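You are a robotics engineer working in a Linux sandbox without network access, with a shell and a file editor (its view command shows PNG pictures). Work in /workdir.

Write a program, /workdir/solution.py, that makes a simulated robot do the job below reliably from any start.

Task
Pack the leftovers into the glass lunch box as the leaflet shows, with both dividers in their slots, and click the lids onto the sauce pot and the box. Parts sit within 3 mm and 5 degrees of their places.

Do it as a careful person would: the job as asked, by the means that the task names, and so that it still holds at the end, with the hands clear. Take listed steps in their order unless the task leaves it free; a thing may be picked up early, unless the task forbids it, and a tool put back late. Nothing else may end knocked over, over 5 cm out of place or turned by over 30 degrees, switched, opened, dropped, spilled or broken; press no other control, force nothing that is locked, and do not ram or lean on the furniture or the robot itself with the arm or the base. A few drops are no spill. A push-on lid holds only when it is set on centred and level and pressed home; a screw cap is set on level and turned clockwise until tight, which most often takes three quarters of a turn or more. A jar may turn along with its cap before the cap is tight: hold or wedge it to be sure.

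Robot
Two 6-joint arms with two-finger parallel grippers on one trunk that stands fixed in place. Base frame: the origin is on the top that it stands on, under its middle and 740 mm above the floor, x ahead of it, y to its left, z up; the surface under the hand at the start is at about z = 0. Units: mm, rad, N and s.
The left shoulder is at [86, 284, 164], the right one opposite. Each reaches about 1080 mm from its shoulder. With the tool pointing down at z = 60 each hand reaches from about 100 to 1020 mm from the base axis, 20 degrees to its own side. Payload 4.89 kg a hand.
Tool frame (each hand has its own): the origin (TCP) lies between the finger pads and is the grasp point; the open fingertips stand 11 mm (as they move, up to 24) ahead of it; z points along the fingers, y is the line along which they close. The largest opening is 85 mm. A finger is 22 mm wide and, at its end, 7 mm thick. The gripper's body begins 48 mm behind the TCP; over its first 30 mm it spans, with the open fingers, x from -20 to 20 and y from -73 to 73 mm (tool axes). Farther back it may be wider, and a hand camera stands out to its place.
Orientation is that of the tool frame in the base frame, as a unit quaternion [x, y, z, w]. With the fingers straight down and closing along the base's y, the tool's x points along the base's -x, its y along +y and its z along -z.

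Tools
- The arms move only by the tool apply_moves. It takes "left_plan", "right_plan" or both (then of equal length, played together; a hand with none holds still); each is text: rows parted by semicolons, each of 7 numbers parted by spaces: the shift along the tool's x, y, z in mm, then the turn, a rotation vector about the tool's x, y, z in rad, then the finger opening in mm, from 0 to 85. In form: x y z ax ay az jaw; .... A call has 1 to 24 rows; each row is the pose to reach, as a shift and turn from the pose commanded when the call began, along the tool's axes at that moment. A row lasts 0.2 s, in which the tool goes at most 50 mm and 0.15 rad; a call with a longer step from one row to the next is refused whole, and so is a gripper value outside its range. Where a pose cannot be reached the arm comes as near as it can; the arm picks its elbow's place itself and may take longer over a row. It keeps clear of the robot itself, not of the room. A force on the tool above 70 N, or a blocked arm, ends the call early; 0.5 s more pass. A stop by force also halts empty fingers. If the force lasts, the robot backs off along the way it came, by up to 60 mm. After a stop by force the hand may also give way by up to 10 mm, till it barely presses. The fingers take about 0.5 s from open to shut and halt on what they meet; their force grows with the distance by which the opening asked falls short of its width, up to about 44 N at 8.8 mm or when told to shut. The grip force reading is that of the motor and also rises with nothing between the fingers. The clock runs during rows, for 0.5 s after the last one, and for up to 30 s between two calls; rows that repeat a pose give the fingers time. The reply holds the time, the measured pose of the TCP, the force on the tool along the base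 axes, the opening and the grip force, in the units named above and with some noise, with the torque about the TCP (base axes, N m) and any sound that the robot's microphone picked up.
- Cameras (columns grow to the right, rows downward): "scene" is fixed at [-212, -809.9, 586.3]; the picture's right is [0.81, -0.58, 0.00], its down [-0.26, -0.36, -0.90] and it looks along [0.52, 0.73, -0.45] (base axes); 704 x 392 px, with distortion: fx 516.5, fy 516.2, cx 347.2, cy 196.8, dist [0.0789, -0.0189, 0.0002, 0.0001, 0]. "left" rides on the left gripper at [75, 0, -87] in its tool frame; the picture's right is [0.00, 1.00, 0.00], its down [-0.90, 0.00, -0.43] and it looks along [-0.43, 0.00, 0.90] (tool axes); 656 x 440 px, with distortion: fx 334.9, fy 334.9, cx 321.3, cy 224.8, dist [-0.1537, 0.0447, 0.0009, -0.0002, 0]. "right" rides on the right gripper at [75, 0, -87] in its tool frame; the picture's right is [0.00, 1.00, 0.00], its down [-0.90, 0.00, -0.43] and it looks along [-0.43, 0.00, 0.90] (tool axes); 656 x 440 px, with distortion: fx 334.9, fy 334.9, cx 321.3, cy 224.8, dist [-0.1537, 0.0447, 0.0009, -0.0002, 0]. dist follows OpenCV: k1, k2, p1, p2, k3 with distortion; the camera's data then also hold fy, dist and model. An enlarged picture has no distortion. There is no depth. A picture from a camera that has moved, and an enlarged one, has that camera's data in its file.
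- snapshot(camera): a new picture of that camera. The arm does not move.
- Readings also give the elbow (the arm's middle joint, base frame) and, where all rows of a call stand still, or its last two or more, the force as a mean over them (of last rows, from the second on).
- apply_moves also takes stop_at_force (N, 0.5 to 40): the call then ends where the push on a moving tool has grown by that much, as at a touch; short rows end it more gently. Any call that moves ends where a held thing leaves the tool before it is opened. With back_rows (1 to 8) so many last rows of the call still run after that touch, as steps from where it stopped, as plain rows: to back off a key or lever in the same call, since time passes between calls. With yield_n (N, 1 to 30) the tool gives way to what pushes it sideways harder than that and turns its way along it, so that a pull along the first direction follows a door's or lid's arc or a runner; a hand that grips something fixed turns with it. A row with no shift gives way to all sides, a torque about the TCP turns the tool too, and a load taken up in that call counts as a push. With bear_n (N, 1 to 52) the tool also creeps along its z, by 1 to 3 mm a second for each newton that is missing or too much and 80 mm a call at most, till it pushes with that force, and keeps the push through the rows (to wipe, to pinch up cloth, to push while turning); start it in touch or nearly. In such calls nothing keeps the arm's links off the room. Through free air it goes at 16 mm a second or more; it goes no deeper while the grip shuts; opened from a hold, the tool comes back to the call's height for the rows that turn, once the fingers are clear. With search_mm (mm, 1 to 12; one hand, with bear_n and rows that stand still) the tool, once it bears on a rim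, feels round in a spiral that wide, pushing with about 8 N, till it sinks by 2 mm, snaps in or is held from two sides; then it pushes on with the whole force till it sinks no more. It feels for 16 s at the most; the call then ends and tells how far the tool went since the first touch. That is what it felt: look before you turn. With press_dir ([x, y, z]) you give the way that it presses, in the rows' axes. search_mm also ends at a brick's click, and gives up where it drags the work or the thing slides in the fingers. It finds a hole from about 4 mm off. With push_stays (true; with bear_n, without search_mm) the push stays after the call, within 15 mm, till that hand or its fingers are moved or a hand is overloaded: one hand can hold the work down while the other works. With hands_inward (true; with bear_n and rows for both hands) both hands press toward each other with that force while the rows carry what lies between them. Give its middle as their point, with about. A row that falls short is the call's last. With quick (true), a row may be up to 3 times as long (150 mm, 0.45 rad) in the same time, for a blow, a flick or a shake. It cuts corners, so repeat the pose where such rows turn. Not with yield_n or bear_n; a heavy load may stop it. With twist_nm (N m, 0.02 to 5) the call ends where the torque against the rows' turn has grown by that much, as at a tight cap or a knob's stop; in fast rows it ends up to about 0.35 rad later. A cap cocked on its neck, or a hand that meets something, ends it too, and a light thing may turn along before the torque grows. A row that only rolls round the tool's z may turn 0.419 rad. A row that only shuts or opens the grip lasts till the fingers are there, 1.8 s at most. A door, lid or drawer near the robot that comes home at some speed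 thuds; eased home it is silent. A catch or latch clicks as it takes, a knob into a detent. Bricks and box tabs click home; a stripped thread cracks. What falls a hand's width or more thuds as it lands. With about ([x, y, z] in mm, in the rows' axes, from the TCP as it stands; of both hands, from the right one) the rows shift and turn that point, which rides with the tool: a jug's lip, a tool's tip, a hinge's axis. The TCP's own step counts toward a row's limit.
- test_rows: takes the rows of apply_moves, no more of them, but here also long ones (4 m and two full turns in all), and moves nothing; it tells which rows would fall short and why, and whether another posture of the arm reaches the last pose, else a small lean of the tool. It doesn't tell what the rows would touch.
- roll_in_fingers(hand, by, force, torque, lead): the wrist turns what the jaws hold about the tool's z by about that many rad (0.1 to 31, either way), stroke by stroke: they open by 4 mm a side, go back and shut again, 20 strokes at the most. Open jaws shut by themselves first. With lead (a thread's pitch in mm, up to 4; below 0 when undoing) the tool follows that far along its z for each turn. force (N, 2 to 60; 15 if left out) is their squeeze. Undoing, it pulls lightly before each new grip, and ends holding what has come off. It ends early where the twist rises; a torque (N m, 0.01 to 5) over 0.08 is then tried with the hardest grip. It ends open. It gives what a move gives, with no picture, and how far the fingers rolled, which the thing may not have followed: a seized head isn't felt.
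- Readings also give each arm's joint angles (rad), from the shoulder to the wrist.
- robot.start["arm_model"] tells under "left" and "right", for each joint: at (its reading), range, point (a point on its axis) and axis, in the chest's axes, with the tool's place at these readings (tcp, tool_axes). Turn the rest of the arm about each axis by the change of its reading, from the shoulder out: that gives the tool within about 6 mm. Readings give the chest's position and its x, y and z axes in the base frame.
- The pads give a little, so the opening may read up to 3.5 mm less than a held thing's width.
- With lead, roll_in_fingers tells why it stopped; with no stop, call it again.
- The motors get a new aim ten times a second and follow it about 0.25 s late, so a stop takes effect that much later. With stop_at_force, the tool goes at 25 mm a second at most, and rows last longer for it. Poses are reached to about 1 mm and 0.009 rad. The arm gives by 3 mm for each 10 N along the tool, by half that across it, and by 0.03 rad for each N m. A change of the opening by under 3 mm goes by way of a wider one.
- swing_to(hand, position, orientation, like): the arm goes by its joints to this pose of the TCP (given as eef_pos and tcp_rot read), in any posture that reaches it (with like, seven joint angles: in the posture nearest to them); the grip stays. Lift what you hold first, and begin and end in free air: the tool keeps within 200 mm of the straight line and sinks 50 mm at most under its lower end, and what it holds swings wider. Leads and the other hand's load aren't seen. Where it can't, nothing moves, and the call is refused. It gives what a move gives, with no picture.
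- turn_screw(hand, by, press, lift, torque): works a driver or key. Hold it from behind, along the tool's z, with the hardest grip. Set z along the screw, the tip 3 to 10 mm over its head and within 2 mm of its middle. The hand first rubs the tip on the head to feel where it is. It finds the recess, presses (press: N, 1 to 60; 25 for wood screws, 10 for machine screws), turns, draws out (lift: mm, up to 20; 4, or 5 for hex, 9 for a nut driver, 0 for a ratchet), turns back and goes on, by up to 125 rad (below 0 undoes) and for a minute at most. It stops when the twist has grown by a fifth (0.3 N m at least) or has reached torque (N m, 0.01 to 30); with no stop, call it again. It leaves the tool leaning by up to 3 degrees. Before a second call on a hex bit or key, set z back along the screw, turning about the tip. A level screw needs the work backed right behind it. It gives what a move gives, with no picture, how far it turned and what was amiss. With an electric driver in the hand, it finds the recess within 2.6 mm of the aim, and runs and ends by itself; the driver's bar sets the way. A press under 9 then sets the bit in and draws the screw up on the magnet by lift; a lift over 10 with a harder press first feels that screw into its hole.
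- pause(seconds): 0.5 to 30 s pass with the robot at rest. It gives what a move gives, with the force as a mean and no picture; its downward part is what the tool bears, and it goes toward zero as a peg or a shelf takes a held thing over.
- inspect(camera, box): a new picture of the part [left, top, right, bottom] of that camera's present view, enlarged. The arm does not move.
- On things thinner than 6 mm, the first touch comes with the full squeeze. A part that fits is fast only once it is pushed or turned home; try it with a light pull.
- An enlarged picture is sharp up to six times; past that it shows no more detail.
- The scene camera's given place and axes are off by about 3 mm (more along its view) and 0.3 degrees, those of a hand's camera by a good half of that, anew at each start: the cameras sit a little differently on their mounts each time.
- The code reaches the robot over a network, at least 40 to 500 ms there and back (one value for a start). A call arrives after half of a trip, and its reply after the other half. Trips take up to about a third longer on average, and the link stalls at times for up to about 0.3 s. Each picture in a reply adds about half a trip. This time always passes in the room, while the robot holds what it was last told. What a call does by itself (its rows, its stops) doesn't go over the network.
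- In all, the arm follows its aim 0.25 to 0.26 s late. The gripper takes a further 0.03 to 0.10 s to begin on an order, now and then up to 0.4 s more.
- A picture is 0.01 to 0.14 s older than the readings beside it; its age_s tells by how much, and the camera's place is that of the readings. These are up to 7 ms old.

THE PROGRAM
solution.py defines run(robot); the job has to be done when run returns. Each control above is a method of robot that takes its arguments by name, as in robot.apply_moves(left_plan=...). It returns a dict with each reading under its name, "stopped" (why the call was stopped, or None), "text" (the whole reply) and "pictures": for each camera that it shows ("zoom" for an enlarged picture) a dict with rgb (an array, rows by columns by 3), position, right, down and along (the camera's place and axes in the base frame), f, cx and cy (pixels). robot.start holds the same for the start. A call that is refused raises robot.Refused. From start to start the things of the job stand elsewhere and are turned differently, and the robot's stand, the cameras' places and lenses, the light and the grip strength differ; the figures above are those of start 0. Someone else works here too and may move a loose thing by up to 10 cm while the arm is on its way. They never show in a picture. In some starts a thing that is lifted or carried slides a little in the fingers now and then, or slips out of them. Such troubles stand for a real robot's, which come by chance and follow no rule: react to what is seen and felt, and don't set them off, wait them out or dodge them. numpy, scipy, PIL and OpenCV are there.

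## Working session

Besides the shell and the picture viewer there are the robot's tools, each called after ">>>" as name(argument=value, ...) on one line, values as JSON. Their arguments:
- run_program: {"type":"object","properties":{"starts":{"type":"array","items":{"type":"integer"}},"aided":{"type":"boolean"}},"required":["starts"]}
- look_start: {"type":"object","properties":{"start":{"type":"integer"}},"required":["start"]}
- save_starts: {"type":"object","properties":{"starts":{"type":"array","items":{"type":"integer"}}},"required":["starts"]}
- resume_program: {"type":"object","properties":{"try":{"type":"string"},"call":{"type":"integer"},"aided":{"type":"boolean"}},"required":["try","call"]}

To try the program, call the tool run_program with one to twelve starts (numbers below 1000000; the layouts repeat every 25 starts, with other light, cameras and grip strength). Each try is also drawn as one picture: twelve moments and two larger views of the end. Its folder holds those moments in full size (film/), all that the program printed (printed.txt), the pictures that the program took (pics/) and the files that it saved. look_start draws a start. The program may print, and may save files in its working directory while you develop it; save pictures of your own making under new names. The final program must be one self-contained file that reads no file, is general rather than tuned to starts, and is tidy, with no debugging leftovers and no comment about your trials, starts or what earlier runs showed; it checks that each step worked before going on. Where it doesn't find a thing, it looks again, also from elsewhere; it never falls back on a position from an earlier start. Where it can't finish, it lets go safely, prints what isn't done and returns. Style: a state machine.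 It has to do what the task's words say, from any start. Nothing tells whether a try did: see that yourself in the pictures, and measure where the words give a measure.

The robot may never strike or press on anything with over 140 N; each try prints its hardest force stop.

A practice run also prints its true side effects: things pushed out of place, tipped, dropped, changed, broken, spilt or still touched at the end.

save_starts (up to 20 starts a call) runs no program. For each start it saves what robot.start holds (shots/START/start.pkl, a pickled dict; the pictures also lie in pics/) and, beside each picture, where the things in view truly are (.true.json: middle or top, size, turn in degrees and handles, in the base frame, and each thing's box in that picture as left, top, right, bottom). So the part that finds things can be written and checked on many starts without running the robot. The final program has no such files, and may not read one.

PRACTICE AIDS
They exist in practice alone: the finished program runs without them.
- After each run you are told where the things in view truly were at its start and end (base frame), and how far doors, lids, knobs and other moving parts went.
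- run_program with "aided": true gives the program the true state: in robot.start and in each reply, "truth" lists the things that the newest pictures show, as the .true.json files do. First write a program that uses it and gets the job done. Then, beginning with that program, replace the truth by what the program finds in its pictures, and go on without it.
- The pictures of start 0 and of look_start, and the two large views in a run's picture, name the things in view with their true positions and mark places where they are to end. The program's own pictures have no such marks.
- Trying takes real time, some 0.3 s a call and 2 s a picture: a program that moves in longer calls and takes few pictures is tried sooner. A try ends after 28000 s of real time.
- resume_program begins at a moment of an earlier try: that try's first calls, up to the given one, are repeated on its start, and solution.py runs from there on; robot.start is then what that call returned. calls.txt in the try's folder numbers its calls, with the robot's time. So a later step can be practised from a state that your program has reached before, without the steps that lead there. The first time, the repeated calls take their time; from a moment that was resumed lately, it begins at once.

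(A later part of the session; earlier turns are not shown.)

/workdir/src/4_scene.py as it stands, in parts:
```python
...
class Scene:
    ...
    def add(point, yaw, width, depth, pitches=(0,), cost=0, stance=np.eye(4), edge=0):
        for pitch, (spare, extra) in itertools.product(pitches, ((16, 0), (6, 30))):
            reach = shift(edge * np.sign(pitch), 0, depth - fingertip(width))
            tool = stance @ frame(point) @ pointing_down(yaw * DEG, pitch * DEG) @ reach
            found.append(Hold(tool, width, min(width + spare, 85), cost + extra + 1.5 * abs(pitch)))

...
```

```bash
cd /workdir; cat src/3_motion.py
```

```text
# ---------------------------------------------------------------------------------------------- moving

UPPER_ARM, FOREARM, WRIST, HAND = 425, 392, 100, 242
SHOULDER_INSET, ELBOW_INSET, HAND_INSET = 138, 7, 134
UP = np.array([0., 0, 1])
STAND = [Solid.spanning((-54, 54), (-54, 54), (0, 90), 54), Solid.spanning((-118, 78), (-38, 38), (85, 108)),
         Solid.bar((0, 0, 100), (-200, 0, 920), 18, 18, 18)]


def raised(pose, height):
    return shift(z=height) @ pose


def backed(tool, distance):
    return tool @ shift(z=-distance)


def straight(start, end, step):
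    """Poses from after start up to end, no more than a row apart."""
    change = untwist(inverse(start) @ end)
    count = max(1, int(np.ceil(max(length(change[:3]) / step, length(change[3:]) / 0.13))))
    return start @ twist(np.outer(np.arange(1, count + 1) / count, change))


def distance_from_segment(points, start, end):
    way = (end - start)[:, None]
    offset = points - start[:, None]
    share = np.clip(np.sum(offset * way, -1) / np.sum(way * way, -1), 0, 1)
    return length(offset - share[..., None] * way)


def room(points, radii, solids):
    """For each of a stack of sphere sets, its least distance from the solids, counted up to 60 mm."""
    least = np.full(len(points), 60.)
    low, high = points.min(1), points.max(1)
    for solid in solids:
        near = solid.distance((low + high) / 2) - length(high - low) / 2 - np.max(radii) < least
        if near.any():
            least[near] = np.minimum(least[near], (solid.distance(points[near]) - radii).min(1))
    return least


class Rig:
    """The robot, its two arms and its latest readings."""

    def __init__(self, robot):
        self.robot, self.reading, self.sounds = robot, robot.start, ""
        self.arms = left, right = Arm(self, "left", 1), Arm(self, "right", -1)
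        left.other, right.other = right, left

    def move(self, **order):
        self.reading = self.robot.apply_moves(**order)
        self.sounds += str(self.reading.get("heard", ""))
        log_move(self, order)  #D
        return self.reading["stopped"]


class Arm:
    """One arm with its hand and camera. load is the thing it holds, and grip that thing's pose in the tool frame."""

    def __init__(self, rig, name, side):
        self.rig, self.name, self.side, self.eye = rig, name, side, Eye()
        model = rig.reading["arm_model"][name]
        self.base = np.add(model["point"][0], rig.reading["chest position"])
        self.limits = np.delete(model["range"], 2, axis=0)
        self.jaw = min(self.gap, 85)
        self.other = self.load = self.grip = self.width = None
        self.watching = False

    @property
    def tool(self):
        reading = self.rig.reading
        return frame(reading[self.name + "_eef_pos"], Rotation.from_quat(reading[self.name + "_tcp_rot"]).as_matrix())

    @property
    def gap(self):
        return self.rig.reading[self.name + "_finger_gap"]

    @property
    def force(self):
        return np.array(self.rig.reading.get(self.name + "_mean force", self.rig.reading[self.name + "_force"]))

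    def holding(self):
        """Whether the fingers stand on something as wide as they were meant to grip."""
        return max(self.jaw + 1, self.width - 5.5) < self.gap < self.width + 4

    # -- kinematics

    def wrist_axes(self, position, pointing):
        """The wrist's middle, the arm's outward and leftward directions, and the axis of the last joint but one."""
        hub = position - HAND * pointing
        reach = np.maximum(length((hub - self.base)[..., :2]), HAND_INSET)
        bearing = heading(hub - self.base) + self.side * np.arcsin(HAND_INSET / reach)
        outward = np.stack([np.cos(bearing), np.sin(bearing), 0 * bearing], -1)
        leftward = np.cross(UP, outward)
        return hub, outward, leftward, unit(np.cross(pointing, leftward))

    def posture(self, tools):
        """For a stack of tool poses: the joint angles, and the links as start, end and radius."""
        pointing = tools[:, :3, 2]
        hub, outward, leftward, axis = self.wrist_axes(tools[:, :3, 3], pointing)
        wrist = hub - WRIST * axis
        ahead, above = np.sum((wrist - self.base) * outward, -1), wrist[:, 2] - self.base[2]
        stretch = (ahead ** 2 + above ** 2 - UPPER_ARM ** 2 - FOREARM ** 2) / (2 * UPPER_ARM * FOREARM)
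        bend = np.arccos(np.clip(stretch, -1, 1))
        lean = np.arctan2(ahead, above) - np.arctan2(FOREARM * np.sin(bend), UPPER_ARM + FOREARM * np.cos(bend))
        droop = np.arctan2(-axis[:, 2], np.sum(axis * outward, -1))
        sway = np.arcsin(np.clip(np.sum(pointing * leftward, -1), -1, 1))
        roll = np.arctan2(-np.sum(tools[:, :3, 0] * np.cross(axis, pointing), -1), -np.sum(tools[:, :3, 0] * axis, -1))
        joints = np.column_stack([-self.side * heading(outward), lean, bend, lean + bend - droop,
                                  np.pi / 2 + self.side * sway, self.side * roll])
        inward = -self.side * leftward
        elbow = self.base + UPPER_ARM * (np.sin(lean)[:, None] * outward + np.cos(lean)[:, None] * UP)
        forearm_end = wrist - (HAND_INSET - ELBOW_INSET) * inward
        return joints, [(self.base + SHOULDER_INSET * inward, elbow + SHOULDER_INSET * inward, 56),
                        (elbow + SHOULDER_INSET * inward, elbow + ELBOW_INSET * inward, 58),
                        (elbow + ELBOW_INSET * inward, forearm_end, 42),
                        (forearm_end - 20 * inward, wrist, 42), (wrist - 20 * axis, hub, 42),
                        (hub - 20 * pointing, hub + 100 * pointing, 42)]

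    def roll(self, tool):
        return self.posture(tool[None])[0][0, 5]

    def trunk(self):
        """The arm's foot and shoulder as they stand now."""
        shoulder = self.posture(self.tool[None])[1][0][0][0]
        return [Solid.bar(self.base * (1, 1, 0), self.base * (1, 1, 0.25), 76, 76, 76),
                Solid.bar(self.base * (1, 1, 0), self.base + 70 * UP, 62, 62, 62),
                Solid.bar(self.base, self.base + 1.5 * (shoulder - self.base), 62, 62, 62)]

    def solids(self):
        links = [Solid.bar(start[0] - radius * unit(end - start)[0], end[0] + radius * unit(end - start)[0],
                           radius, radius, radius) for start, end, radius in self.posture(self.tool[None])[1]]
        return self.trunk() + links + [solid.carried(self.tool) for solid in hand_solids(self.gap)]

    def arm_room(self, tools, solids):
        """For each tool pose, how far the links stay from the solids and the hand from the arm; -99 if out of reach."""
        joints, links = self.posture(tools)
        spheres = [(start + share * (end - start), radius) for start, end, radius in links
                   for share in np.linspace(0, 1, int(length(end - start)[0] / 40) + 2)]
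        centres, radii = np.stack([centre for centre, _ in spheres], 1), np.array([radius for _, radius in spheres])
        least = np.minimum(room(centres, radii, solids), (centres[..., 2] - radii).min(1))
        hand = np.concatenate([mapped(tools, [(0, 0, -10), (0, 35, -65), (0, -35, -65), (72, 0, -100)]),
                               centres[:, -10:]], 1)
        base = np.broadcast_to(self.base, (len(tools), 3))
        for start, end, radius in [(base * (1, 1, 0), base, 70), (base, links[0][0], 72), links[0]]:
            least = np.minimum(least, distance_from_segment(hand, start, end).min(1) - radius - 42)
        bent = np.abs(joints[:, 4] - np.pi / 2) < 70 * DEG
        inside = np.all((joints > self.limits[:, 0] + 0.1) & (joints < self.limits[:, 1] - 0.1), axis=1)
        return np.where(inside & bent, least, -99)

    def free_room(self, tools, solids):
        """Like arm_room, for the whole arm with its open hand and its load."""
        points = [hand_skin(85)[::4]]
        if self.load:
            points += [mapped(self.grip, solid.skin(25)) for solid in self.load.kind.solids]
        return np.minimum(self.arm_room(tools, solids), room(mapped(tools, np.concatenate(points)), 0, solids))

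    def sweep(self, start, end, step):
        """Poses along the straight line from start to end that roll the wrist the way its range allows."""
        first, last = self.roll(start), self.roll(end)
        count = max(1, int(np.ceil(apart(start, end) / step)))
        while True:
            share = np.linspace(0, 1, count + 1)[:, None]
            position = start[:3, 3] + share * (end[:3, 3] - start[:3, 3])
            pointing = unit(start[:3, 2] + share * (end[:3, 2] - start[:3, 2]))
            axis, roll = self.wrist_axes(position, pointing)[3], self.side * (first + share * (last - first))
            front = -axis * np.cos(roll) - np.cross(axis, pointing) * np.sin(roll)
            poses = frame(position, np.stack([front, np.cross(pointing, front), pointing], -1))
            widest = length(untwist(inverse(poses[:-1]) @ poses[1:])[:, 3:]).max()
            if widest < 0.135 or count > 200:
                return poses[1:]
            count = int(np.ceil(count * widest / 0.13))

    def route(self, goal, solids):
        """The corners of a clear way to the goal, or None."""
        start = self.tool
        needed = min(12, *(self.free_room(np.stack([start, goal]), solids) - 2))
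        halfway = self.sweep(start, goal, 20)
        halfway = halfway[len(halfway) // 2]
        heights = [max(start[2, 3], goal[2, 3]) + extra for extra in (0, 70, 170)]
        detours = [[]] + [[frame((x, self.side * y, max(heights[0], z)), halfway[:3, :3])]
                          for z in (0, 320) for x, y in ((360, 230), (440, 330), (300, 60))]
        ways = [[goal]] + [[raised(start, height - start[2, 3]), *detour, raised(goal, height - goal[2, 3]), goal]
                           for detour in detours for height in heights] + [[*detour, goal] for detour in detours[1:]]
        for way in ways:
            if all(self.free_room(self.sweep(a, b, 20), solids).min() >= needed for a, b in zip([start, *way], way)):
                return way
        return None

    # -- orders

    def rows(self, poses, jaw):
        changes = untwist(inverse(self.tool) @ poses)
        for before, spin in zip(changes[:, 3:], changes[1:, 3:]):
            if length(spin - before) > np.pi:
                spin -= 2 * np.pi * unit(spin)
        return {self.name + "_plan": "; ".join(" ".join(f"{v:.4f}" for v in (*change, jaw)) for change in changes)}

    def can_reach(self, tools):
        """Whether the robot itself agrees that the tool can go through these poses."""
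        way = self.sweep(self.tool, tools[0], 45)
        way = way[np.linspace(0, len(way) - 1, min(len(way), 10)).astype(int)]
        verdict = self.rig.robot.test_rows(**self.rows(np.concatenate([way, tools]), self.jaw))["text"]
        log('   test', verdict[:260])  #D
        short = re.search(r"would fall short: row ([\d, ]+)", verdict)
        return not short or max(map(int, re.findall(r"\d+", short.group(1)))) < len(way)

    def send(self, poses, jaw=None, **options):
        """Moves the tool through the poses. Returns whether a touch ended the move."""
        self.jaw, self.watching = self.jaw if jaw is None else jaw, False
        for batch in np.array_split(poses, np.ceil(len(poses) / 21)):
            if apart(self.tool, batch[0]) > 49:
                raise Trouble(f"the {self.name} arm fell short")
            stopped = self.rig.move(**self.rows(batch, self.jaw), **options)
            if self.load:
                self.load.pose = self.tool @ self.grip
            if stopped and "as much as was asked" in stopped:
                return True
            if stopped:
                raise Trouble(stopped)
        return False

    def travel(self, goal, solids, jaw=None):
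        """Goes to the goal through free air."""
        way = self.route(goal, solids + self.other.solids())
        if way is None:
            raise Trouble(f"the {self.name} arm has no clear way")
        poses = [self.sweep(a, b, 32 if self.load else 42) for a, b in zip([self.tool, *way], way)]
        self.send(np.concatenate([*poses, [goal]]), jaw)
        if apart(self.tool, goal) > 10:
            raise Trouble(f"the {self.name} arm fell short")

    def slide(self, goal, step=20, jaw=None):
        self.send(np.concatenate([straight(self.tool, goal, step), [goal]]), jaw)

    def settle(self, goal, within=0.45):
        """Takes out what the last move left between the tool and the goal."""
        for _ in range(4):
            error = untwist(inverse(goal) @ self.tool)
            if length(error * (1, 1, 0.3, 40, 40, 50)) < within:
                return
            self.slide(goal)

    def feel(self, goal, step=5, force=4):
        """Goes straight toward the goal. Returns whether it touched something on the way."""
        return self.send(straight(self.tool, goal, step), stop_at_force=force)

    def set_jaw(self, jaw):
        self.send(np.stack([self.tool] * 3), jaw)

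    def look(self, around=None):
        """A picture from the hand's camera, enlarged around the given points if there are any."""
        screens = [solid.carried(self.tool) for solid in finger_solids(self.gap)]
        screens += STAND + self.solids()[:4] + self.other.solids()
        if around is None:
            picture = self.rig.robot.snapshot(camera=self.name)["pictures"][self.name]
        else:
            lens = self.rig.robot.start["pictures"][self.name]
            seen = mapped(inverse(self.tool @ CAMERA), around)
            pixels = (lens["cx"], lens["cy"]) + lens["f"] * seen[:, :2] / seen[:, 2:]
            size = np.array(lens["rgb"].shape[1::-1])
            half = size * np.clip((np.ptp(pixels, axis=0) / size).max() * 0.6, 0.14, 0.5)
            middle = np.clip((pixels.min(0) + pixels.max(0)) / 2, half, size - half)
            box = [int(edge) for edge in (*(middle - half), *(middle + half))]
            picture = self.rig.robot.inspect(camera=self.name, box=box)["pictures"]["zoom"]
        log_picture(self, picture, screens)  #D
        return View(picture, self.eye, screens)
```

```bash
cd /workdir; cat src/4_scene.py
```

```text
# ---------------------------------------------------------------------------------------------- the table and the plan

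BAY, SLOT, BALL_PITCH = 62.5, 31, 38.5
CARRY_HEIGHT, HOVER = BOX_RIM + 12, 100
PUSH_REACH, PUSH_HEIGHT = 26.8, 16.5
AGREEMENT = 0.6


class Part(Thing):
    """A thing to be packed. place is where the leaflet wants it and seat where it was last seen, in the box's frame."""

    def __init__(self, kind, x, y=0, bottom=BOX_FLOOR):
        super().__init__(kind)
        self.place, self.seat = shift(x, y, bottom + kind.rest - BOX.rest), None
        self.packed = self.clicked = False
        self.corrections = 0

    def error(self):
        """How far, and at what angle, it sits from its place."""
        if self.kind.is_round:
            return apart(self.seat, self.place), tilt(self.seat)
        return apart(self.seat, self.place), length(untwist(self.seat @ self.kind.twins)[:, 3:]).min()


class Scene:
    """What is known about the things on the table."""

    def __init__(self):
        self.leaflet, self.plate, self.block, self.box = (Thing(kind) for kind in (LEAFLET, PLATE, BLOCK, BOX))
        self.dividers = [Part(DIVIDER, x) for x in (-SLOT, SLOT)]
        self.meatballs = [Part(MEATBALL, -BAY, y) for y in (-BALL_PITCH, BALL_PITCH, 0)]
        self.cornbread, self.pot = Part(CORNBREAD, 0), Part(POT, BAY)
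        self.pot_lid, self.box_lid = Part(POT_LID, BAY, bottom=34.5), Part(BOX_LID, 0, bottom=49)
        self.parts = [*self.dividers, *self.meatballs, self.cornbread, self.pot, self.pot_lid, self.box_lid]
        self.things = [self.leaflet, self.plate, self.block, self.box, *self.parts]
        self.walls = {}

    def solids(self, *without):
        return [solid for thing in self.things if thing not in without for solid in thing.solids()]

    def obstacles(self, *without):
        return self.solids(*without) + STAND + list(self.walls.values())

    def support(self, pose):
        """The height of the surface under a pose."""
        for thing, height in ((self.box, BOX_FLOOR), (self.plate, PLATE_WELL), (self.block, BOX_FLOOR)):
            if thing.pose is not None and thing.solids()[0].distance(np.array([*pose[:2, 3], 2])) < 0:
                return height
        return 0

    def put(self, thing, pose):
        thing.pose = pose
        if thing is self.box:
            for part in self.parts:
                if part.seat is not None:
                    part.pose = pose @ part.seat

    def track(self, thing, views, doubt=(5, 5, 0, 0, 0, 0.1), reach=10):
        """Updates a thing's pose from views that show it about where it was. Returns whether they do."""
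        doubt = np.multiply(doubt, (1, 1, 1, 1, 1, not thing.kind.is_round))
        pose, agreement = refine(thing.kind, thing.pose, views, doubt, self.solids(thing), reach=reach)
        log_fit('track', thing.kind, pose, agreement)  #D
        if agreement and agreement > AGREEMENT:
            self.put(thing, pose)
            return True
        return False

    def find(self, thing, views):
        """Searches the views for a thing. Returns its pose or None."""
        poses = Search(thing.kind, views).best(thing.fallen and thing.kind is not MEATBALL)
        return poses[0] if poses else None

    def survey(self, views):
        """Finds everything anew, big things first, since their pixels might pass for smaller ones."""
        for view in views:
            view.unclaimed = view.clear.copy()
        for part in self.parts:
            if not part.packed:
                part.pose = part.seat = None
        for thing in [self.leaflet, self.box_lid, self.box, *(part for part in self.parts if part.packed),
                      *self.dividers, self.cornbread, self.block, self.pot_lid, self.pot, *self.meatballs]:
            if thing is self.dividers[0] and not any(divider.packed or divider.fallen for divider in self.dividers):
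                self.find_full_block(views)
            elif thing.pose is None or thing not in self.parts:
                self.locate(thing, views)
            if thing.pose is not None and thing is not self.box:
                for view in views:
                    view.claim(thing)
        plate = find_plate(views)
        self.plate.pose = self.plate.pose if plate is None else plate
        for name, facing, extent in (("left", 90 * DEG, (-650, -150)), ("far", 0, (-500, 500))):
            wall = find_wall(views, facing, extent)
            if wall:
                self.walls[name] = wall
        for part in self.parts:
            if part.pose is not None and not part.packed and not part.fallen:
                part.pose = level(part.pose, self.support(part.pose) + part.kind.rest)
                self.track(part, views, reach=6)
        for t in self.things: t.pose is not None and log_fit('survey', t.kind, t.pose)  #D

    def locate(self, thing, views):
        pose = self.find(thing, views)
        if pose is not None and thing is self.box:
            pot_end = (0.1, -1, 0) if self.box.pose is None else self.box.pose[:3, 0]
            pose = max(pose @ BOX.twins, key=lambda twin: twin[:3, 0] @ pot_end)
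            pose = refine(BOX, pose, views, (5, 5, 0, 0, 0, 0.1), self.solids(thing))[0]
        if pose is not None:
            self.put(thing, pose)

    def find_full_block(self, views):
        for pose in Search(FULL_BLOCK, views).best()[:1]:
            self.block.pose = pose
            for divider, x in zip(self.dividers, (RACK_SLOT, -RACK_SLOT)):
                divider.pose = level(pose @ shift(x), BOX_FLOOR + DIVIDER.rest)


Hold = collections.namedtuple("Hold", "tool width opening cost")
Grasp = collections.namedtuple("Grasp", "arm twin hold cost")


def holds(part):
    """The ways to hold a part, cheapest first; tool is the tool's pose in the part's frame."""
    kind, found = part.kind, []

    def add(point, yaw, width, depth, pitches=(0,), cost=0, stance=np.eye(4), edge=0):
        for pitch, (spare, extra) in itertools.product(pitches, ((16, 0), (6, 30))):
            reach = shift(edge * np.sign(pitch), 0, depth - fingertip(width))
            tool = stance @ frame(point) @ pointing_down(yaw * DEG, pitch * DEG) @ reach
            found.append(Hold(tool, width, min(width + spare, 85), cost + extra + 1.5 * abs(pitch)))

    leans = (0, 15, -15, 30, -30, 45, -45)
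    if kind is DIVIDER:
        for along in (0, 25, -25):
            add((0, along, 12.5), 90, 4, 9, leans[:5], abs(along))
        for along in (36, -36):
            add((0, along, 0), 90, 49, 1.3, cost=50, stance=turn("y", 90 * DEG))
    elif kind is MEATBALL:
        add((0, 0, 0), 0, 33, 6 if part.place[1, 3] else 4.5, leans)
        add((0, 0, 0), 0, 33, -1, cost=150)
    elif kind is CORNBREAD:
        add((0, 0, 8), 0, 76, 6, leans)
        add((0, 0, 4), 90, 40, 8, leans, cost=20)
        add((0, 0, 8), 90, 34, 6, cost=50, stance=turn("y", 90 * DEG))
    elif kind is POT:
        add((0, 0, 8), 0, 43, 6.4, leans)
    elif kind is POT_LID:
        add((0, 0, -3.8), 0, 50, 0)
        add((0, 0, -1.5), 0, 50, 0, leans[1:5], edge=-6)
        add((0, 0, -3.8), 0, 50, 0, cost=50, stance=turn("x", np.pi))
    else:
        for along in (0, 18, -18):
            add((along, 0, 13.5), 0, 14, 9.5, leans[:5], 3 * abs(along))
    return sorted(found, key=lambda hold: hold.cost)


def hand_room(tools, opening, solids):
    points = mapped(tools, hand_skin(opening))
    return np.where(points[..., 2].min(1) > 0, room(points, 0, solids), -1)


def shortfall(value, ample, least):
    """A cost that grows from 0 to 1 as the value falls from ample to least, and is infinite below."""
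    return np.where(value < least, np.inf, np.clip((ample - value) / (ample - least), 0, 1))


def approach_cost(arm, tools, opening, solids, way, least):
    """What it costs to bring the hand to each tool pose from the given offsets of it; infinite where it can't."""
    solids = solids + arm.other.solids() * arm.other.watching
    stations = [tools] + [frame(tools[:, :3, 3] + offset, tools[:, :3, :3]) for offset in way]
    cost = 40 * shortfall(np.min([arm.arm_room(poses, solids) for poses in (stations[0], stations[-1])], 0), 45, 10)
    fine = np.isfinite(cost)
    if fine.any():
        cost[fine] += 40 * shortfall(np.min([hand_room(poses[fine], opening, solids) for poses in stations], 0),
                                     least + 7, least)
    return cost


def landing(scene, arm, part, grip, width):
    """Where in the box's frame to let go of a part held with that grip, and what that costs."""
    place, spins, drops = part.place, (0, 180), (0,)
    if part is scene.pot_lid and not part.clicked:
        place = shift(*scene.pot.seat[:2, 3], place[2, 3])
    if part.kind is MEATBALL:
        drops = range(0, 12)
        if place[1, 3]:
            place = shift(place[0, 3], np.sign(place[1, 3]) * 25, place[2, 3])
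        else:
            spins = [half + way * angle for half in (0, 180) for way in (1, -1) for angle in range(42, 58, 3)]
    options = list(itertools.product(spins, drops))
    poses = np.stack([raised(place, drop) @ turn("z", spin * DEG) for spin, drop in options])
    tools = scene.box.pose @ poses @ inverse(grip)
    solids = scene.obstacles(part, *[scene.pot] * (part is scene.pot_lid))
    cost = approach_cost(arm, tools, width + 3, solids, np.outer((8, 20, 70), UP), -1)
    rolls = arm.posture(tools)[0][:, 5]
    cost += np.array(options)[:, 1] + 1.5 * np.abs(rolls - arm.roll(arm.tool)) * (arm.load is part)
    return poses[cost.argmin()], cost.min()


def grasps(scene, arms, part, dice):
    """The feasible ways to pick a part up, cheapest first. dice varies the order after a failure."""
    found, solids = [], scene.obstacles(part, *[scene.pot] * part.clicked)
    for hold, arm in itertools.product(holds(part), arms):
        if len(found) >= 8 and hold.cost > found[7].cost:
            break
        tools = part.pose @ part.kind.twins @ hold.tool
        way = [-distance * tools[:, :3, 2] for distance in (12, 25, 50, HOVER)]
        cost = approach_cost(arm, tools, hold.opening, solids, way, -0.5 if part.seat is not None else 1)
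        if np.isfinite(cost).any():
            direct = landing(scene, arm, part, inverse(hold.tool), hold.width)[1]
            cost += hold.cost + min(direct, 120) + length(part.pose[:3, 3] - arm.base) / 25
            cost += 3 * np.abs(arm.posture(tools)[0][:, 5] - arm.roll(arm.tool) / 2) + 6 * arm.watching
            cost += dice(len(cost))
            found += [Grasp(arm, part.kind.twins[index], hold, cost[index])
                      for index in np.argsort(cost)[:3] if np.isfinite(cost[index])]
            found.sort(key=lambda grasp: grasp.cost)
    return found


def outward_push(scene, arm, part):
    """Tool poses before and after the shut fingers' back pushes a meatball out to its place, or None."""
    way, outward = (part.place - part.seat)[:3, 3], np.sign(part.place[1, 3])
    if outward * way[1] < 1:
        return None
    for limit in np.array([16, 10, 5, 0]) * DEG:
        slant = np.clip(np.arctan2(way[0], outward * way[1]), -limit, limit)
        along = np.array([np.sin(slant), outward * np.cos(slant), 0])
        touch = (*part.seat[:2, 3], PUSH_HEIGHT + fingertip(0) - BOX.rest) - PUSH_REACH * along
        axes = pointing_down(heading(along) + np.array([90, -90]) * DEG)
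        starts, ends = (scene.box.pose @ frame(touch + distance * along) @ axes for distance in (-3, way @ along))
        cost = sum(approach_cost(arm, tools, 0, scene.obstacles(part), [55 * UP], 0) for tools in (starts, ends))
        cost += 5 * np.abs(arm.posture(starts)[0][:, 5] - arm.roll(arm.tool))
        if np.isfinite(cost.min()):
            return starts[cost.argmin()], ends[cost.argmin()]
    return None


def free_spot(scene, arm):
    """A tool pose that stands the arm's load on a clear and handy part of the table, or None."""
    part, solids = arm.load, scene.obstacles(arm.load)
    spots = np.array(list(itertools.product(range(160, 560, 20), range(-420, 421, 20), [part.kind.rest])), float)
    poses = (frame(spots)[:, None] @ turn("z", np.arange(0, 360, 45) * DEG)).reshape(-1, 4, 4)
    outline = np.concatenate([solid.skin(20) for solid in part.kind.solids])
    cost = 60 * shortfall(room(mapped(poses, outline), 0, solids + arm.trunk()), 45, 10) + apart(poses, part.pose) / 15
    poses, cost = poses[np.argsort(cost)[:400]], np.sort(cost)[:400]
    tools, upright = poses @ inverse(arm.grip), poses @ holds(part)[0].tool
    cost += 40 * shortfall(np.max([each.arm_room(upright, solids) for each in (arm, arm.other)], 0), 55, 30)
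    cost += approach_cost(arm, tools, 85, solids, [CARRY_HEIGHT * UP], 3)
    return tools[cost.argmin()] if np.isfinite(cost.min()) else None


def viewpoints(arm, target, distance, solids, angle=12 * DEG):
    """Clear upright tool poses from which the camera sees the target at that angle from straight above."""
    sight = shift(*(distance * np.array([np.sin(angle), 0, -np.cos(angle)]) - CAMERA[:3, 3]))
    tools = frame(target[:3, 3]) @ pointing_down(heading(target[:3, 0]) + np.arange(0, 360, 15) * DEG) @ sight
    return tools[arm.free_room(tools, solids + arm.other.solids()) > 20]


def watch_post(scene, arm):
    """Where an idle hand waits: out of the other's way, with the box in its camera's view."""
    box = scene.box.pose[:3, 3]
    spots = np.array(list(itertools.product((340, 400, 460), arm.side * np.arange(240, 441, 20), [330])), float)
    tools = frame(spots) @ pointing_down(heading(box - spots), -10 * DEG)
    cost = 300 * shortfall(arm.free_room(tools, scene.obstacles()), 50, 15)
    return tools[np.argmin(cost + np.abs(arm.side * (spots[:, 1] - box[1]) - 370) + np.abs(spots[:, 0] - 400) / 3)]
```

```bash
cd /workdir; cat src/5_job.py; cat src/debug.py; cat dev/build.py
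```

```text
# ---------------------------------------------------------------------------------------------- the state machine

SURVEY_POSTS = [(340, 300, 0.5), (400, 80, 0.5), (400, 80, 0), (400, 300, 0)]
FURTHER_POSTS = [(300, 140, 0.75), (520, 300, 0.3)]
SURVEY_HEIGHT = 430
MOST_SETBACKS, MOST_CORRECTIONS = 14, 4


class State(enum.Enum):
    SURVEY = enum.auto()
    CALIBRATE = enum.auto()
    CHOOSE = enum.auto()
    PICK = enum.auto()
    SET_ASIDE = enum.auto()
    CARRY = enum.auto()
    SET_IN = enum.auto()
    CLICK = enum.auto()
    CHECK = enum.auto()
    NUDGE = enum.auto()
    REVIEW = enum.auto()
    RECOVER = enum.auto()
    FINISH = enum.auto()
    END = enum.auto()


class Job:
    """Each state is the method of its name, which returns the next state. Trouble leads to RECOVER."""

    def __init__(self, robot):
        self.robot, self.rig, self.scene = robot, Rig(robot), Scene()
        self.arm, self.part, self.landing = self.rig.arms[0], None, None
        self.overview, self.calibrated, self.reviewed = [], False, False
        self.setbacks, self.dice = [], np.random.default_rng(0)
        DBG['job'] = self  #D

    def run(self):
        state = State.SURVEY
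        while state is not State.END:
            log('STATE', state.name, self.part and self.part.kind.name, self.rig.reading['clock'])  #D
            try:
                state = getattr(self, state.name.lower())()
            except (Trouble, self.robot.Refused) as trouble:
                log('TROUBLE', trouble)  #D
                self.setbacks.append((self.part, str(trouble)))
                state = State.RECOVER if len(self.setbacks) < MOST_SETBACKS else State.FINISH

    # -- states

    def survey(self):
        """Looks over the whole table with both hands, and from further places if something is missing."""
        scene, self.overview = self.scene, []
        for arm in self.rig.arms:
            if not scene.walls:
                arm.slide(raised(arm.tool, max(0, 360 - arm.tool[2, 3])), 40)
                arm.travel(shift(400, arm.side * 300, SURVEY_HEIGHT) @ pointing_down(0), STAND, 85)
        for posts in (SURVEY_POSTS, FURTHER_POSTS):
            for arm in (self.arm, self.arm.other):
                for x, y, pitch in posts:
                    arm.travel(shift(x, arm.side * y, SURVEY_HEIGHT) @ pointing_down(0, pitch), scene.obstacles(), 85)
                    self.overview.append(arm.look())
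                if not self.calibrated and posts is SURVEY_POSTS:
                    arm.eye.balance(self.overview[-len(posts):])
            scene.survey(self.overview)
            missing = [thing for thing in (scene.leaflet, scene.box, *scene.parts) if thing.pose is None]
            if not missing:
                return State.CHOOSE if self.calibrated else State.CALIBRATE
        raise Trouble(f"the {missing[0].kind.name} is not to be seen")

    def calibrate(self):
        """Looks at the box from several sides with each hand to learn how the cameras sit."""
        scene, views = self.scene, []
        for arm in self.rig.arms:
            self.work_with(arm)
            tools = viewpoints(arm, scene.box.pose, 250, scene.obstacles(), 20 * DEG)
            if len(tools) < 3:
                raise Trouble("there is no room to look at the box")
            rolls = arm.posture(tools)[0][:, 5]
            for roll in (-2.1, 0, 2.1):
                arm.travel(tools[np.abs(rolls - roll).argmin()], scene.obstacles())
                views.append(arm.look())
        solids = scene.solids(scene.box)
        scene.box.pose = calibrate([arm.eye for arm in self.rig.arms], scene.box.pose, views + self.overview, solids)
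        log('  eyes', [(untwist(a.eye.offset) * [1, 1, 1, 1e3, 1e3, 1e3]).round(1) for a in self.rig.arms])  #D
        for view in views:
            pose, agreement = refine(BOX, scene.box.pose, [view], (5, 5, 0, 0, 0, 0.1), solids, reach=5)
            if not agreement or agreement < AGREEMENT or apart(pose, scene.box.pose) > 1.5:
                raise Trouble("the views of the box disagree")
        scene.survey(self.overview)
        self.calibrated = True
        return State.CHOOSE

    def choose(self):
        """Takes up the leaflet's next step."""
        self.part = next((part for part in self.scene.parts if not part.packed), None)
        if self.part is None:
            return State.FINISH
        if self.part is self.scene.box_lid and not self.reviewed:
            return State.REVIEW
        return State.PICK if self.part.seat is None else State.CHECK

    def pick(self):
        """Grips the part, looking again on the way down in case it has been moved."""
        part, scene = self.part, self.scene
        grasp = self.plan_grasp()
        arm, hold = grasp.arm, grasp.hold
        log('  grasp', arm.name, 'cost %.0f/%.0f' % (grasp.cost, hold.cost), 'open', hold.opening, 'tilt %.0f' % (180 - tilt(hold.tool) / DEG))  #D
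        part.pose = planned = part.pose @ grasp.twin
        self.work_with(arm)
        arm.travel(backed(part.pose @ hold.tool, HOVER), scene.obstacles(), hold.opening)
        self.sight(part)
        if apart(part.pose, planned) > 6:
            return State.PICK
        if part.seat is None:
            arm.slide(backed(part.pose @ hold.tool, 38))
            self.sight(part)
        arm.settle(backed(part.pose @ hold.tool, 38 if part.seat is None else 45))
        if arm.feel(part.pose @ hold.tool) and apart(arm.tool, part.pose @ hold.tool) > 3:
            raise Trouble(f"the fingers met something beside the {part.kind.name}")
        arm.settle(part.pose @ hold.tool, 0.8)
        self.grip(arm, part, hold.width)
        if part.seat is not None and part.error()[0] < 8 and part.kind in (MEATBALL, CORNBREAD, POT) or part.clicked:
            self.landing = landing(scene, arm, part, arm.grip, arm.width)[0]
            return State.SET_IN
        part.seat = None
        arm.slide(raised(arm.tool, 25), 8)
        arm.slide(raised(arm.tool, CARRY_HEIGHT - self.underside(part)))
        return State.CARRY

    def carry(self):
        """Brings the part over its place and measures there how it is held and where the box is."""
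        arm, part, scene = self.arm, self.part, self.scene
        self.landing, cost = landing(scene, arm, part, arm.grip, arm.width)
        if not np.isfinite(cost):
            return State.SET_ASIDE
        arm.travel(self.over_landing(CARRY_HEIGHT), scene.obstacles(part))
        views = self.measure_grip(mapped(scene.box.pose, BOX.hulls[0]))
        if not scene.track(scene.box, views, (2, 2, 0, 0, 0, 0.03)):
            raise Trouble("the box is not where it was")
        self.landing, cost = landing(scene, arm, part, arm.grip, arm.width)
        log('  landing', self.landing[:3, 3] - part.place[:3, 3], round(heading(self.landing[:3, 0]) / DEG), round(cost, 1))  #D
        if not np.isfinite(cost):
            return State.SET_ASIDE
        if length(untwist(inverse(arm.tool) @ self.over_landing(CARRY_HEIGHT))[3:]) > 0.3:
            arm.travel(self.over_landing(CARRY_HEIGHT), scene.obstacles(part))
        arm.settle(self.over_landing(BOX_RIM + 5))
        return State.SET_IN

    def set_in(self):
        """Lowers the part into its place by feel."""
        arm, part = self.arm, self.part
        goal = self.scene.box.pose @ self.landing @ inverse(arm.grip)
        lid = part.kind in (POT_LID, BOX_LID) and not part.clicked
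        near = raised(goal, 6 if lid else 3)
        if arm.feel(near, force=9 if part.kind is DIVIDER else 4) and arm.tool[2, 3] > near[2, 3] + 1:
            raise Trouble(f"the {part.kind.name} met something on its way in")
        if part.kind is not DIVIDER:
            arm.settle(near)
        if part.kind is MEATBALL:
            arm.feel(goal, 1, 3)
        elif not arm.feel(raised(goal, -8), 1, 10 if part.kind is DIVIDER else 3):
            raise Trouble(f"the {part.kind.name} found nothing to rest on")
        log('  touch at', (arm.tool[:3, 3] - goal[:3, 3]).round(1))  #D
        if lid:
            return State.CLICK
        self.release(arm)
        return State.CHECK

    def click(self):
        """Presses a lid home: with the fingers that hold it, and if that fails, with their tips."""
        arm, part = self.arm, self.part
        force, travel = (20, 9) if part.kind is POT_LID else (36, 24)
        self.rig.sounds = ""
        arm.feel(raised(arm.tool, -travel), 1.2, force)
        self.ease_off(arm)
        self.release(arm)
        part.pose = self.scene.box.pose @ self.landing
        if "snap" not in self.rig.sounds:
            top = raised(part.pose, part.kind.rest + fingertip(0)) @ pointing_down(0)
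            arm.slide(raised(top, 12), jaw=0)
            arm.settle(raised(top, 12))
            arm.feel(raised(top, -14), 1.5, force + 4)
            arm.slide(raised(top, 50))
        part.clicked = "snap" in self.rig.sounds
        return State.CHECK

    def check(self):
        """Looks at how the part sits, and decides whether to correct that."""
        part = self.part
        self.inspect([part])
        distance, angle = part.error()
        loose = part.kind in (POT_LID, BOX_LID) and not part.clicked
        if not loose and distance < 1.6 and angle < 2.5 * DEG:
            part.packed = True
        elif part.corrections < MOST_CORRECTIONS and outward_push(self.scene, self.arm, part):
            return State.NUDGE
        elif not loose and distance < (2.1 if part.kind in (CORNBREAD, POT) else 2.7) and angle < 4 * DEG:
            part.packed = True
        elif part.corrections < MOST_CORRECTIONS and grasps(self.scene, self.rig.arms, part, np.zeros):
            part.corrections += 1
            return State.PICK
        elif not loose and distance < 4 and angle < 6 * DEG:
            part.packed = True
        else:
            return State.FINISH
        return State.CHOOSE

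    def nudge(self):
        """Pushes an outer meatball to its place, where the fingers have no room to hold it."""
        arm, (start, end) = self.arm, outward_push(self.scene, self.arm, self.part)
        self.part.corrections += 1
        arm.travel(raised(start, 55), self.scene.obstacles(), 0)
        arm.set_jaw(0)
        arm.settle(raised(start, 55))
        if arm.feel(start) and apart(arm.tool, start) > 2:
            raise Trouble("the fingers met something beside the meatball")
        arm.settle(start)
        arm.feel(end, 1.5, 8)
        log('  pushed to', (inverse(end) @ arm.tool)[:3, 3].round(1))  #D
        clear = frame(end[:3, 3] + 4.5 * unit(start[:3, 3] - end[:3, 3]), end[:3, :3])
        arm.send(np.concatenate([straight(arm.tool, clear, 2), [clear], straight(clear, raised(clear, 55), 15)]))
        self.part.pose = self.scene.box.pose @ self.part.place
        return State.CHECK

    def review(self):
        """Checks once more all that is packed, before the lid hides it."""
        scene, self.reviewed = self.scene, True
        for group in (scene.meatballs, [scene.cornbread, *scene.dividers]):
            self.inspect(group)
            for part in group:
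                distance, angle = part.error()
                part.packed = distance < 2.7 and angle < 4 * DEG
        return State.CHOOSE

    def set_aside(self):
        """Stands the part on a clear spot, from where it can be picked up better."""
        self.put_down(self.arm)
        return State.PICK

    def recover(self):
        """Backs away from the trouble, and starts the step again from what is then seen and felt."""
        for arm in self.rig.arms:
            if arm.load and not arm.holding():
                for part in self.scene.parts:
                    part.fallen |= part.kind is arm.load.kind and not part.packed
                arm.load.pose = arm.load = None
            if arm.tool[2, 3] < 120:
                arm.slide(raised(arm.tool, 130 - arm.tool[2, 3]), 12)
        if self.arm.load:
            return State.CARRY
        return State.SURVEY

    def finish(self):
        """Lets go, takes the hands away and says what is not done."""
        for arm in self.rig.arms:
            try:
                if arm.load:
                    self.put_down(arm)
                if self.calibrated:
                    self.park(arm)
            except (Trouble, self.robot.Refused) as trouble:
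                print(f"The {arm.name} hand could not be taken away: {trouble}")
        undone = [part.kind.name for part in self.scene.parts if not part.packed]
        if undone:
            print("Not done:", ", ".join(undone) + ".", *(f"Last trouble: {why}." for _, why in self.setbacks[-1:]))
        for part in self.scene.parts:
            if part.packed and part.error()[0] > 3:
                print(f"Not done well: a {part.kind.name} sits {part.error()[0]:.1f} mm from its place.")
        print('setbacks', [(p and p.kind.name, w[-50:]) for p, w in self.setbacks], self.rig.reading.get('hardest press of base, trunk or arm so far'))  #D
        return State.END

    # -- steps that several states share

    def park(self, arm):
        if not arm.watching:
            arm.travel(watch_post(self.scene, arm), self.scene.obstacles(arm.other.load), 85)
            arm.watching = True

    def work_with(self, arm):
        self.park(arm.other)
        self.arm = arm

    def plan_grasp(self):
        part = self.part
        failures = sum(failed is part for failed, _ in self.setbacks)
        for grasp in grasps(self.scene, self.rig.arms, part, lambda count: self.dice.uniform(0, 12 * failures, count)):
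            tool = part.pose @ grasp.twin @ grasp.hold.tool
            self.work_with(grasp.arm)
            if grasp.arm.can_reach(np.stack([backed(tool, HOVER), tool, raised(tool, CARRY_HEIGHT)])):
                return grasp
        raise Trouble(f"no hand can get at the {part.kind.name}")

    def sight(self, part):
        """Measures where the part is with the working hand's camera, from a second place if the first won't do."""
        arm = self.arm
        if not self.scene.track(part, [arm.look()]):
            arm.slide(raised(arm.tool @ shift(x=-35), 25))
            if not self.scene.track(part, [arm.look()], reach=14):
                raise Trouble(f"the {part.kind.name} is not where it was")

    def grip(self, arm, part, width):
        arm.set_jaw(max(0, width - (7 if part.kind in (MEATBALL, CORNBREAD) else 9.5)))
        arm.width = width
        if not arm.holding():
            arm.set_jaw(min(arm.gap + 8, 85))
            raise Trouble(f"the fingers missed the {part.kind.name}")
        arm.load, arm.grip = part, inverse(arm.tool) @ part.pose
        arm.grip[1, 3] = 0

    def measure_grip(self, also=np.zeros((0, 3))):
        """Sees with both cameras how the part lies in the fingers, in which it may have slid. Returns the views."""
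        arm, part = self.arm, self.part
        views = [arm.look(), arm.other.look(np.concatenate([mapped(part.pose, part.kind.hulls[0]), also]))]
        swing = 0 if part.kind is MEATBALL else 1
        doubt = (3, 0.4, 4, 0.01 * swing, 0.06 * swing, 0.01 * swing * (not part.kind.is_round))
        pose, agreement = refine(part.kind, part.pose, views, doubt, self.scene.solids(part), arm.tool[:3, :3])
        log_fit('held', part.kind, pose, agreement)  #D
        log('  slid', (untwist(inverse(arm.tool) @ pose @ inverse(arm.grip) @ frame(arm.grip[:3, 3])) - [*arm.grip[:3, 3], 0, 0, 0]).round(3))  #D
        if not agreement or agreement < AGREEMENT:
            raise Trouble(f"the {part.kind.name} is not seen in the fingers")
        part.pose, arm.grip = pose, inverse(arm.tool) @ pose
        return views

    def over_landing(self, height):
        """The tool pose that holds the part over its landing, with its underside at that height."""
        pose = self.scene.box.pose @ self.landing
        return raised(pose, height + self.part.kind.rest - pose[2, 3]) @ inverse(self.arm.grip)

    @staticmethod
    def underside(part):
        return min(solid.skin(50)[:, 2].min() for solid in part.solids())

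    @staticmethod
    def ease_off(arm):
        """Lets the arm's spring relax, so that the fingers don't jump as they open."""
        if arm.force[2] > 6:
            arm.slide(raised(arm.tool, 0.3 * (arm.force[2] - 3)), 3)

    def release(self, arm):
        part, arm.load = arm.load, None
        self.ease_off(arm)
        arm.set_jaw(min(arm.width + (4.5 if part.kind is MEATBALL else 8), 85))
        part.seat = inverse(self.scene.box.pose) @ part.pose
        arm.slide(raised(arm.tool, 50), 10)

    def put_down(self, arm):
        part, tool = arm.load, free_spot(self.scene, arm)
        if tool is None:
            raise Trouble(f"there is no room to put the {part.kind.name} down")
        arm.travel(raised(tool, CARRY_HEIGHT), self.scene.obstacles(part))
        arm.feel(raised(tool, 6)) or arm.feel(raised(tool, -10), 1, 3)
        self.release(arm)
        part.pose, part.seat = level(part.pose, part.kind.rest), None

    def inspect(self, parts):
        """Looks down into the box and measures how the parts sit in it."""
        arm, scene = self.arm, self.scene
        target = frame(np.mean([part.pose[:3, 3] for part in parts], 0), scene.box.pose[:3, :3])
        whole = scene.box_lid in parts
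        tools = viewpoints(arm, target, 240 if whole else 205, scene.obstacles(), (20 if whole else 11) * DEG)
        if not len(tools):
            raise Trouble("there is no room to look into the box")
        toward_box = np.sum(tools[:, :3, 0] * (scene.box.pose[:3, 3] - target[:3, 3]), -1)
        cost = np.abs(arm.posture(tools)[0][:, 5] - arm.roll(arm.tool)) + toward_box / 60
        for tool in tools[np.argsort(cost)[::6][:3]]:
            arm.travel(tool, scene.obstacles(), 85)
            views = [arm.look()] + [arm.other.look(mapped(scene.box.pose, BOX.hulls[0])) for _ in range(whole)]
            poses = [part.pose for part in parts]
            found = scene.track(scene.box, views, (2, 2, 0, 0, 0, 0.03)) or whole
            for part, pose in zip(parts, poses):
                part.pose = pose if whole else level(pose, (scene.box.pose @ part.place)[2, 3])
                found = found and scene.track(part, views, (4, 4, 3 * whole, 0.02 * whole, 0.02 * whole, 0.06), 8)
                part.seat = inverse(scene.box.pose) @ part.pose
                log_seat(part, scene.box)  #D
            if found:
                return
        for part in parts:
            part.packed, part.fallen = False, True
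        raise Trouble(f"the {parts[0].kind.name} is not seen in its place")


def run(robot):
    robot = Spy(robot)  #D
    Job(robot).run()
import pickle as _pickle
LEVEL = 1
LOGF = None
DBG = {'truth': [], 'n': 0, 'job': None}
np.set_printoptions(suppress=True, linewidth=250)
def log(*a, level=1):
    if LOGF is not None: print('%3d' % DBG['n'], ' '.join(' '.join(str(x).split()) for x in a), file=LOGF, flush=True)
    elif level <= LEVEL: print(*a)
class Spy:
    def __init__(s, robot):
        global LOGF
        LOGF = open('log.txt', 'w'); s.r = robot; s.start = robot.start; DBG['pk'] = open('looks.pkl', 'wb')
    def __getattr__(s, name):
        f = getattr(s.r, name)
        if name == 'Refused': return f
        def g(**k):
            DBG['n'] += 1
            r = f(**k)
            if 'truth' in r: DBG['truth'] = r['truth']
            return r
        return g
def log_move(rig, order):
    L = rig.reading; h = 'left' if 'left_plan' in order else 'right'
    extra = [l[:90] for l in L['text'].split('\n') if not l.startswith(('left_', 'right_', 'chest', 'clock', 'hardest', 'stops so', 'truth', 'left joints', 'right joints'))]
    log('    mv', h[0], L['clock'], order[h + '_plan'].count(';') + 1, L[h + '_eef_pos'], 'F', L[h + '_force'], 'g', L[h + '_finger_gap'], L[h + '_grasp_force'], *[f'{k}={v}' for k, v in order.items() if 'plan' not in k], *extra)
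def log_picture(arm, picture, screens):
    job = DBG['job']
    things = [(t.kind.name, t.pose) for t in job.scene.things] if job else []
    _pickle.dump(dict(n=DBG['n'], arm=arm.name, pic={k: v for k, v in picture.items() if k != 'rgb'}, screens=[(s.pose, s.half, s.rounding) for s in screens], offset=arm.eye.offset, cast=arm.eye.cast, tool=arm.tool, gap=arm.gap, things=things, truth=DBG['truth']), DBG['pk']); DBG['pk'].flush()
TRUE_NAMES = {'lunch box': 'glass lunch box', 'box lid': 'lunch box lid', 'pot lid': 'sauce pot lid', 'plate': 'supper plate'}
def true_of(kind, pose):
    T = [t for t in DBG['truth'] if t['name'] == TRUE_NAMES.get(kind.name, kind.name)]
    return min(T, key=lambda t: length(t['centre'] - pose[:3, 3])) if T else None
def log_fit(tag, kind, pose, q=None):
    t = true_of(kind, pose); o = ''
    if t: o = f"ERR {(pose[:3, 3] - t['centre']).round(1)} " + ('' if kind.is_round else 'y%.1f' % ((heading(pose[:3, 0]) / DEG - t['yaw'] + 90) % 180 - 90)) + f" truetilt {t['tilt']}"
    log('  fit', tag, kind.name, pose[:3, 3].round(1), 'tilt %.1f' % (tilt(pose) / DEG), 'q', q and round(q, 2), o)
def log_seat(part, box):
    t, b = true_of(part.kind, part.pose), true_of(BOX, box.pose); o = ''
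    if t and b:
        B = frame(b['centre']) @ turn('z', b['yaw'] * DEG)
        if B[:3, 0] @ box.pose[:3, 0] < 0: B = B @ HALF_TURNS[0]
        o = f"TRUE {(mapped(inverse(B), [t['centre']])[0] - part.place[:3, 3]).round(1)} yaw {(t['yaw'] - b['yaw'] + 90) % 180 - 90} tilt {t['tilt']}"
    log('  SEAT', part.kind.name, 'seen', ((inverse(box.pose) @ part.pose)[:3, 3] - part.place[:3, 3]).round(1), o)
import sys,glob,re
# build.py [dev|final] [out]
mode=sys.argv[1] if len(sys.argv)>1 else 'dev'
out=sys.argv[2] if len(sys.argv)>2 else 'solution.py'
txt=''.join(open(f).read() for f in sorted(glob.glob('/workdir/src/[0-9]*.py')))
if mode=='dev': txt+='\n'+open('/workdir/src/debug.py').read()
else: txt=''.join(l for l in txt.splitlines(True) if not l.rstrip().endswith('#D'))
open('/workdir/'+out,'w').write(txt)
```

```bash
cd /workdir; cat src/4_job.py; mkdir -p old; mv src/4_job.py old/; python3 dev/build.py dev; python3 -c "import solution"; ls runs; ls dev; python3 -m pyflakes --version
```

```text
def run(robot):
    robot = Spy(robot)
    rig = Rig(robot); known = {}
    def note():
        for t in DBG['truth']: known[t['name'], tuple(t['centre']) if t['name'] in ('meatball','divider') else 0] = t
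    for arm in rig.arms: arm.travel(shift(400, arm.side*320, 430) @ pointing_down(0), STAND, 85)
    for arm in rig.arms:
        for x, y, p in ((340, 300, .5), (400, 80, .5), (400, 80, 0), (400, 320, 0)):
            arm.travel(shift(x, arm.side*y, 430) @ pointing_down(0, p), STAND); arm.look(); note()
    L = known['leaflet', 0]; leaf = Thing(LEAFLET); leaf.pose = shift(*L['centre'][:2]) @ turn('z', (L['yaw']+90)*DEG)
    obst = STAND + leaf.solids() + [Solid(shift(0, 750), (2000, 200, 2000)), Solid(shift(880), (200, 2000, 2000))]
    def around(arm, name, dist, yaws, pitch=0, ang=20):
        c = np.array(min((t for k, t in known.items() if k[0] == name), key=lambda t: length(np.subtract(t['centre'], (330, arm.side*120, 0))))['centre'])
        for yaw in yaws:
            T = frame(c) @ pointing_down(yaw*DEG, pitch*DEG) @ shift(-(75-dist*np.sin(ang*DEG)), 0, 87-dist*np.cos(ang*DEG))
            r = arm.free_room(T[None], obst + arm.other.solids())[0]
            log('view', name, yaw, round(r))
            if r > -20 and arm.can_reach(T[None]) and r > 15:
                try: arm.travel(T, obst); arm.look(); note()
                except Trouble as e: log('TROUBLE', e)
    for arm in rig.arms:
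        around(arm, 'glass lunch box', 250, (-135, -45, 45, 135))
        for name in (('divider', 'cornbread', 'meatball') if arm.side > 0 else ('sauce pot', 'sauce pot lid', 'lunch box lid')):
            around(arm, name, 220, (120, 0, -120)); around(arm, name, 260, (-90, 90), -25, 28)
        arm.travel(shift(400, arm.side*320, 430) @ pointing_down(0), obst)
002_start1
004_start1
005_start1
006_start1
007_start1
008_start1
009_start1
010_start1
011_start1
012_start0
012_start10
012_start11
012_start12
012_start2
012_start3
012_start4
012_start5
012_start6
012_start7
012_start8
012_start9
013_start1
013_start8
base0.py
base1.py
build.py
mont.py
rep.py
sol.py
t1.py
t10.py
t11.py
t2.py
t3.py
t4.py
t5.py
t6.py
t7.py
t8.py
t9.py
util.py
python3.13: No module named pyflakes
```

```bash
cd /workdir; python3 - <<'E'
import re
p='src/4_scene.py'; s=open(p).read()
s=s.replace("""        add((0, 0, 0), 0, 33, -1, cost=150)
""","""        if part.seat is not None:
            add((0, 0, 0), 0, 33, -1, cost=150)
""")
open(p,'w').write(s)
E
python3 dev/build.py dev
```

```text
(no output)
```

>>> run_program(starts=[3,12], aided=true)

```text
start 3: the program ran to its end; ended at 659 s after 367 calls; force stops 0; side effects: none; picture: runs/014_start3/film.png
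truly, at the start (base frame, mm): glass lunch box middle [187.0, 76.0, 30.0], turned 9.0 degrees; divider middle [271.0, 250.0, 31.0], turned -81.0 degrees; divider middle [279.0, 203.0, 31.0], turned -81.0 degrees; meatball middle [515.0, 325.0, 16.0], turned -65.0 degrees; meatball middle [453.0, 325.0, 16.0], turned 145.0 degrees; meatball middle [433.0, 103.0, 16.0], turned -55.0 degrees; cornbread middle [553.0, 419.0, 17.0], turned -34.0 degrees; sauce pot middle [213.0, -180.0, 18.0], turned -50.0 degrees; sauce pot lid middle [343.0, -21.0, 6.0], turned -29.0 degrees; lunch box lid middle [488.0, -265.0, 21.0], turned 164.0 degrees; leaflet middle [605.0, 61.0, 133.0], turned -92.0 degrees; supper plate middle [360.0, 442.0, 10.0], turned -90.0 degrees; drying block middle [275.0, 226.0, 12.0], turned -81.0 degrees
truly, at the end (base frame, mm): glass lunch box middle [182.0, 66.0, 30.0], turned 11.0 degrees; divider middle [151.0, 61.0, 31.0], turned -169.0 degrees; divider middle [212.0, 72.0, 31.0], turned 11.0 degrees; meatball middle [250.0, 40.0, 22.0], turned -170.0 degrees; meatball middle [241.0, 77.0, 22.0], turned 85.0 degrees; meatball middle [235.0, 117.0, 22.0], turned -9.0 degrees; cornbread middle [182.0, 67.0, 23.0], turned -169.0 degrees; sauce pot lid middle [120.0, 54.0, 41.0], turned -105.0 degrees; lunch box lid middle [182.0, 66.0, 70.0], turned -169.0 degrees; supper plate middle [360.0, 442.0, 10.0], turned -90.0 degrees; drying block middle [275.0, 226.0, 12.0], turned -81.0 degrees
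setbacks [('box lid', 'the box lid met something on its way in'), ('box lid', 'the box lid met something on its way in')] None

start 12: the program ran to its end; ended at 560 s after 320 calls; force stops 0; side effects: none; picture: runs/014_start12/film.png
truly, at the start (base frame, mm): glass lunch box middle [198.0, -113.0, 30.0], turned -63.0 degrees; divider middle [386.0, 141.0, 31.0], turned -89.0 degrees; divider middle [387.0, 93.0, 31.0], turned -89.0 degrees; meatball middle [497.0, 222.0, 16.0], turned 167.0 degrees; meatball middle [556.0, 304.0, 16.0], turned 142.0 degrees; meatball middle [317.0, 262.0, 16.0], turned 179.0 degrees; cornbread middle [220.0, 223.0, 17.0], turned 71.0 degrees; sauce pot middle [439.0, -243.0, 18.0], turned -31.0 degrees; sauce pot lid middle [230.0, 108.0, 6.0], turned 84.0 degrees; lunch box lid middle [423.0, -402.0, 21.0], turned 9.0 degrees; leaflet middle [632.0, 5.0, 133.0], turned -90.0 degrees; drying block middle [386.0, 117.0, 12.0], turned -89.0 degrees; supper plate middle [360.0, 392.0, 10.0], turned -90.0 degrees
truly, at the end (base frame, mm): glass lunch box middle [197.0, -113.0, 30.0], turned -63.0 degrees; divider middle [210.0, -142.0, 31.0], turned -64.0 degrees; divider middle [182.0, -86.0, 31.0], turned -63.0 degrees; meatball middle [136.0, -75.0, 22.0], turned 80.0 degrees; meatball middle [168.0, -59.0, 22.0], turned 131.0 degrees; meatball middle [205.0, -40.0, 22.0], turned 64.0 degrees; cornbread middle [197.0, -114.0, 23.0], turned -64.0 degrees; sauce pot middle [226.0, -169.0, 24.0], turned 6.0 degrees; sauce pot lid middle [226.0, -169.0, 41.0], turned 121.0 degrees; lunch box lid middle [197.0, -113.0, 70.0], turned 117.0 degrees; drying block middle [386.0, 118.0, 12.0],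 turned -89.0 degrees; supper plate middle [360.0, 392.0, 10.0], turned -90.0 degrees; leaflet middle [632.0, 5.0, 133.0], turned -90.0 degrees
setbacks [('divider', 'the divider met something on its way in')] None
```

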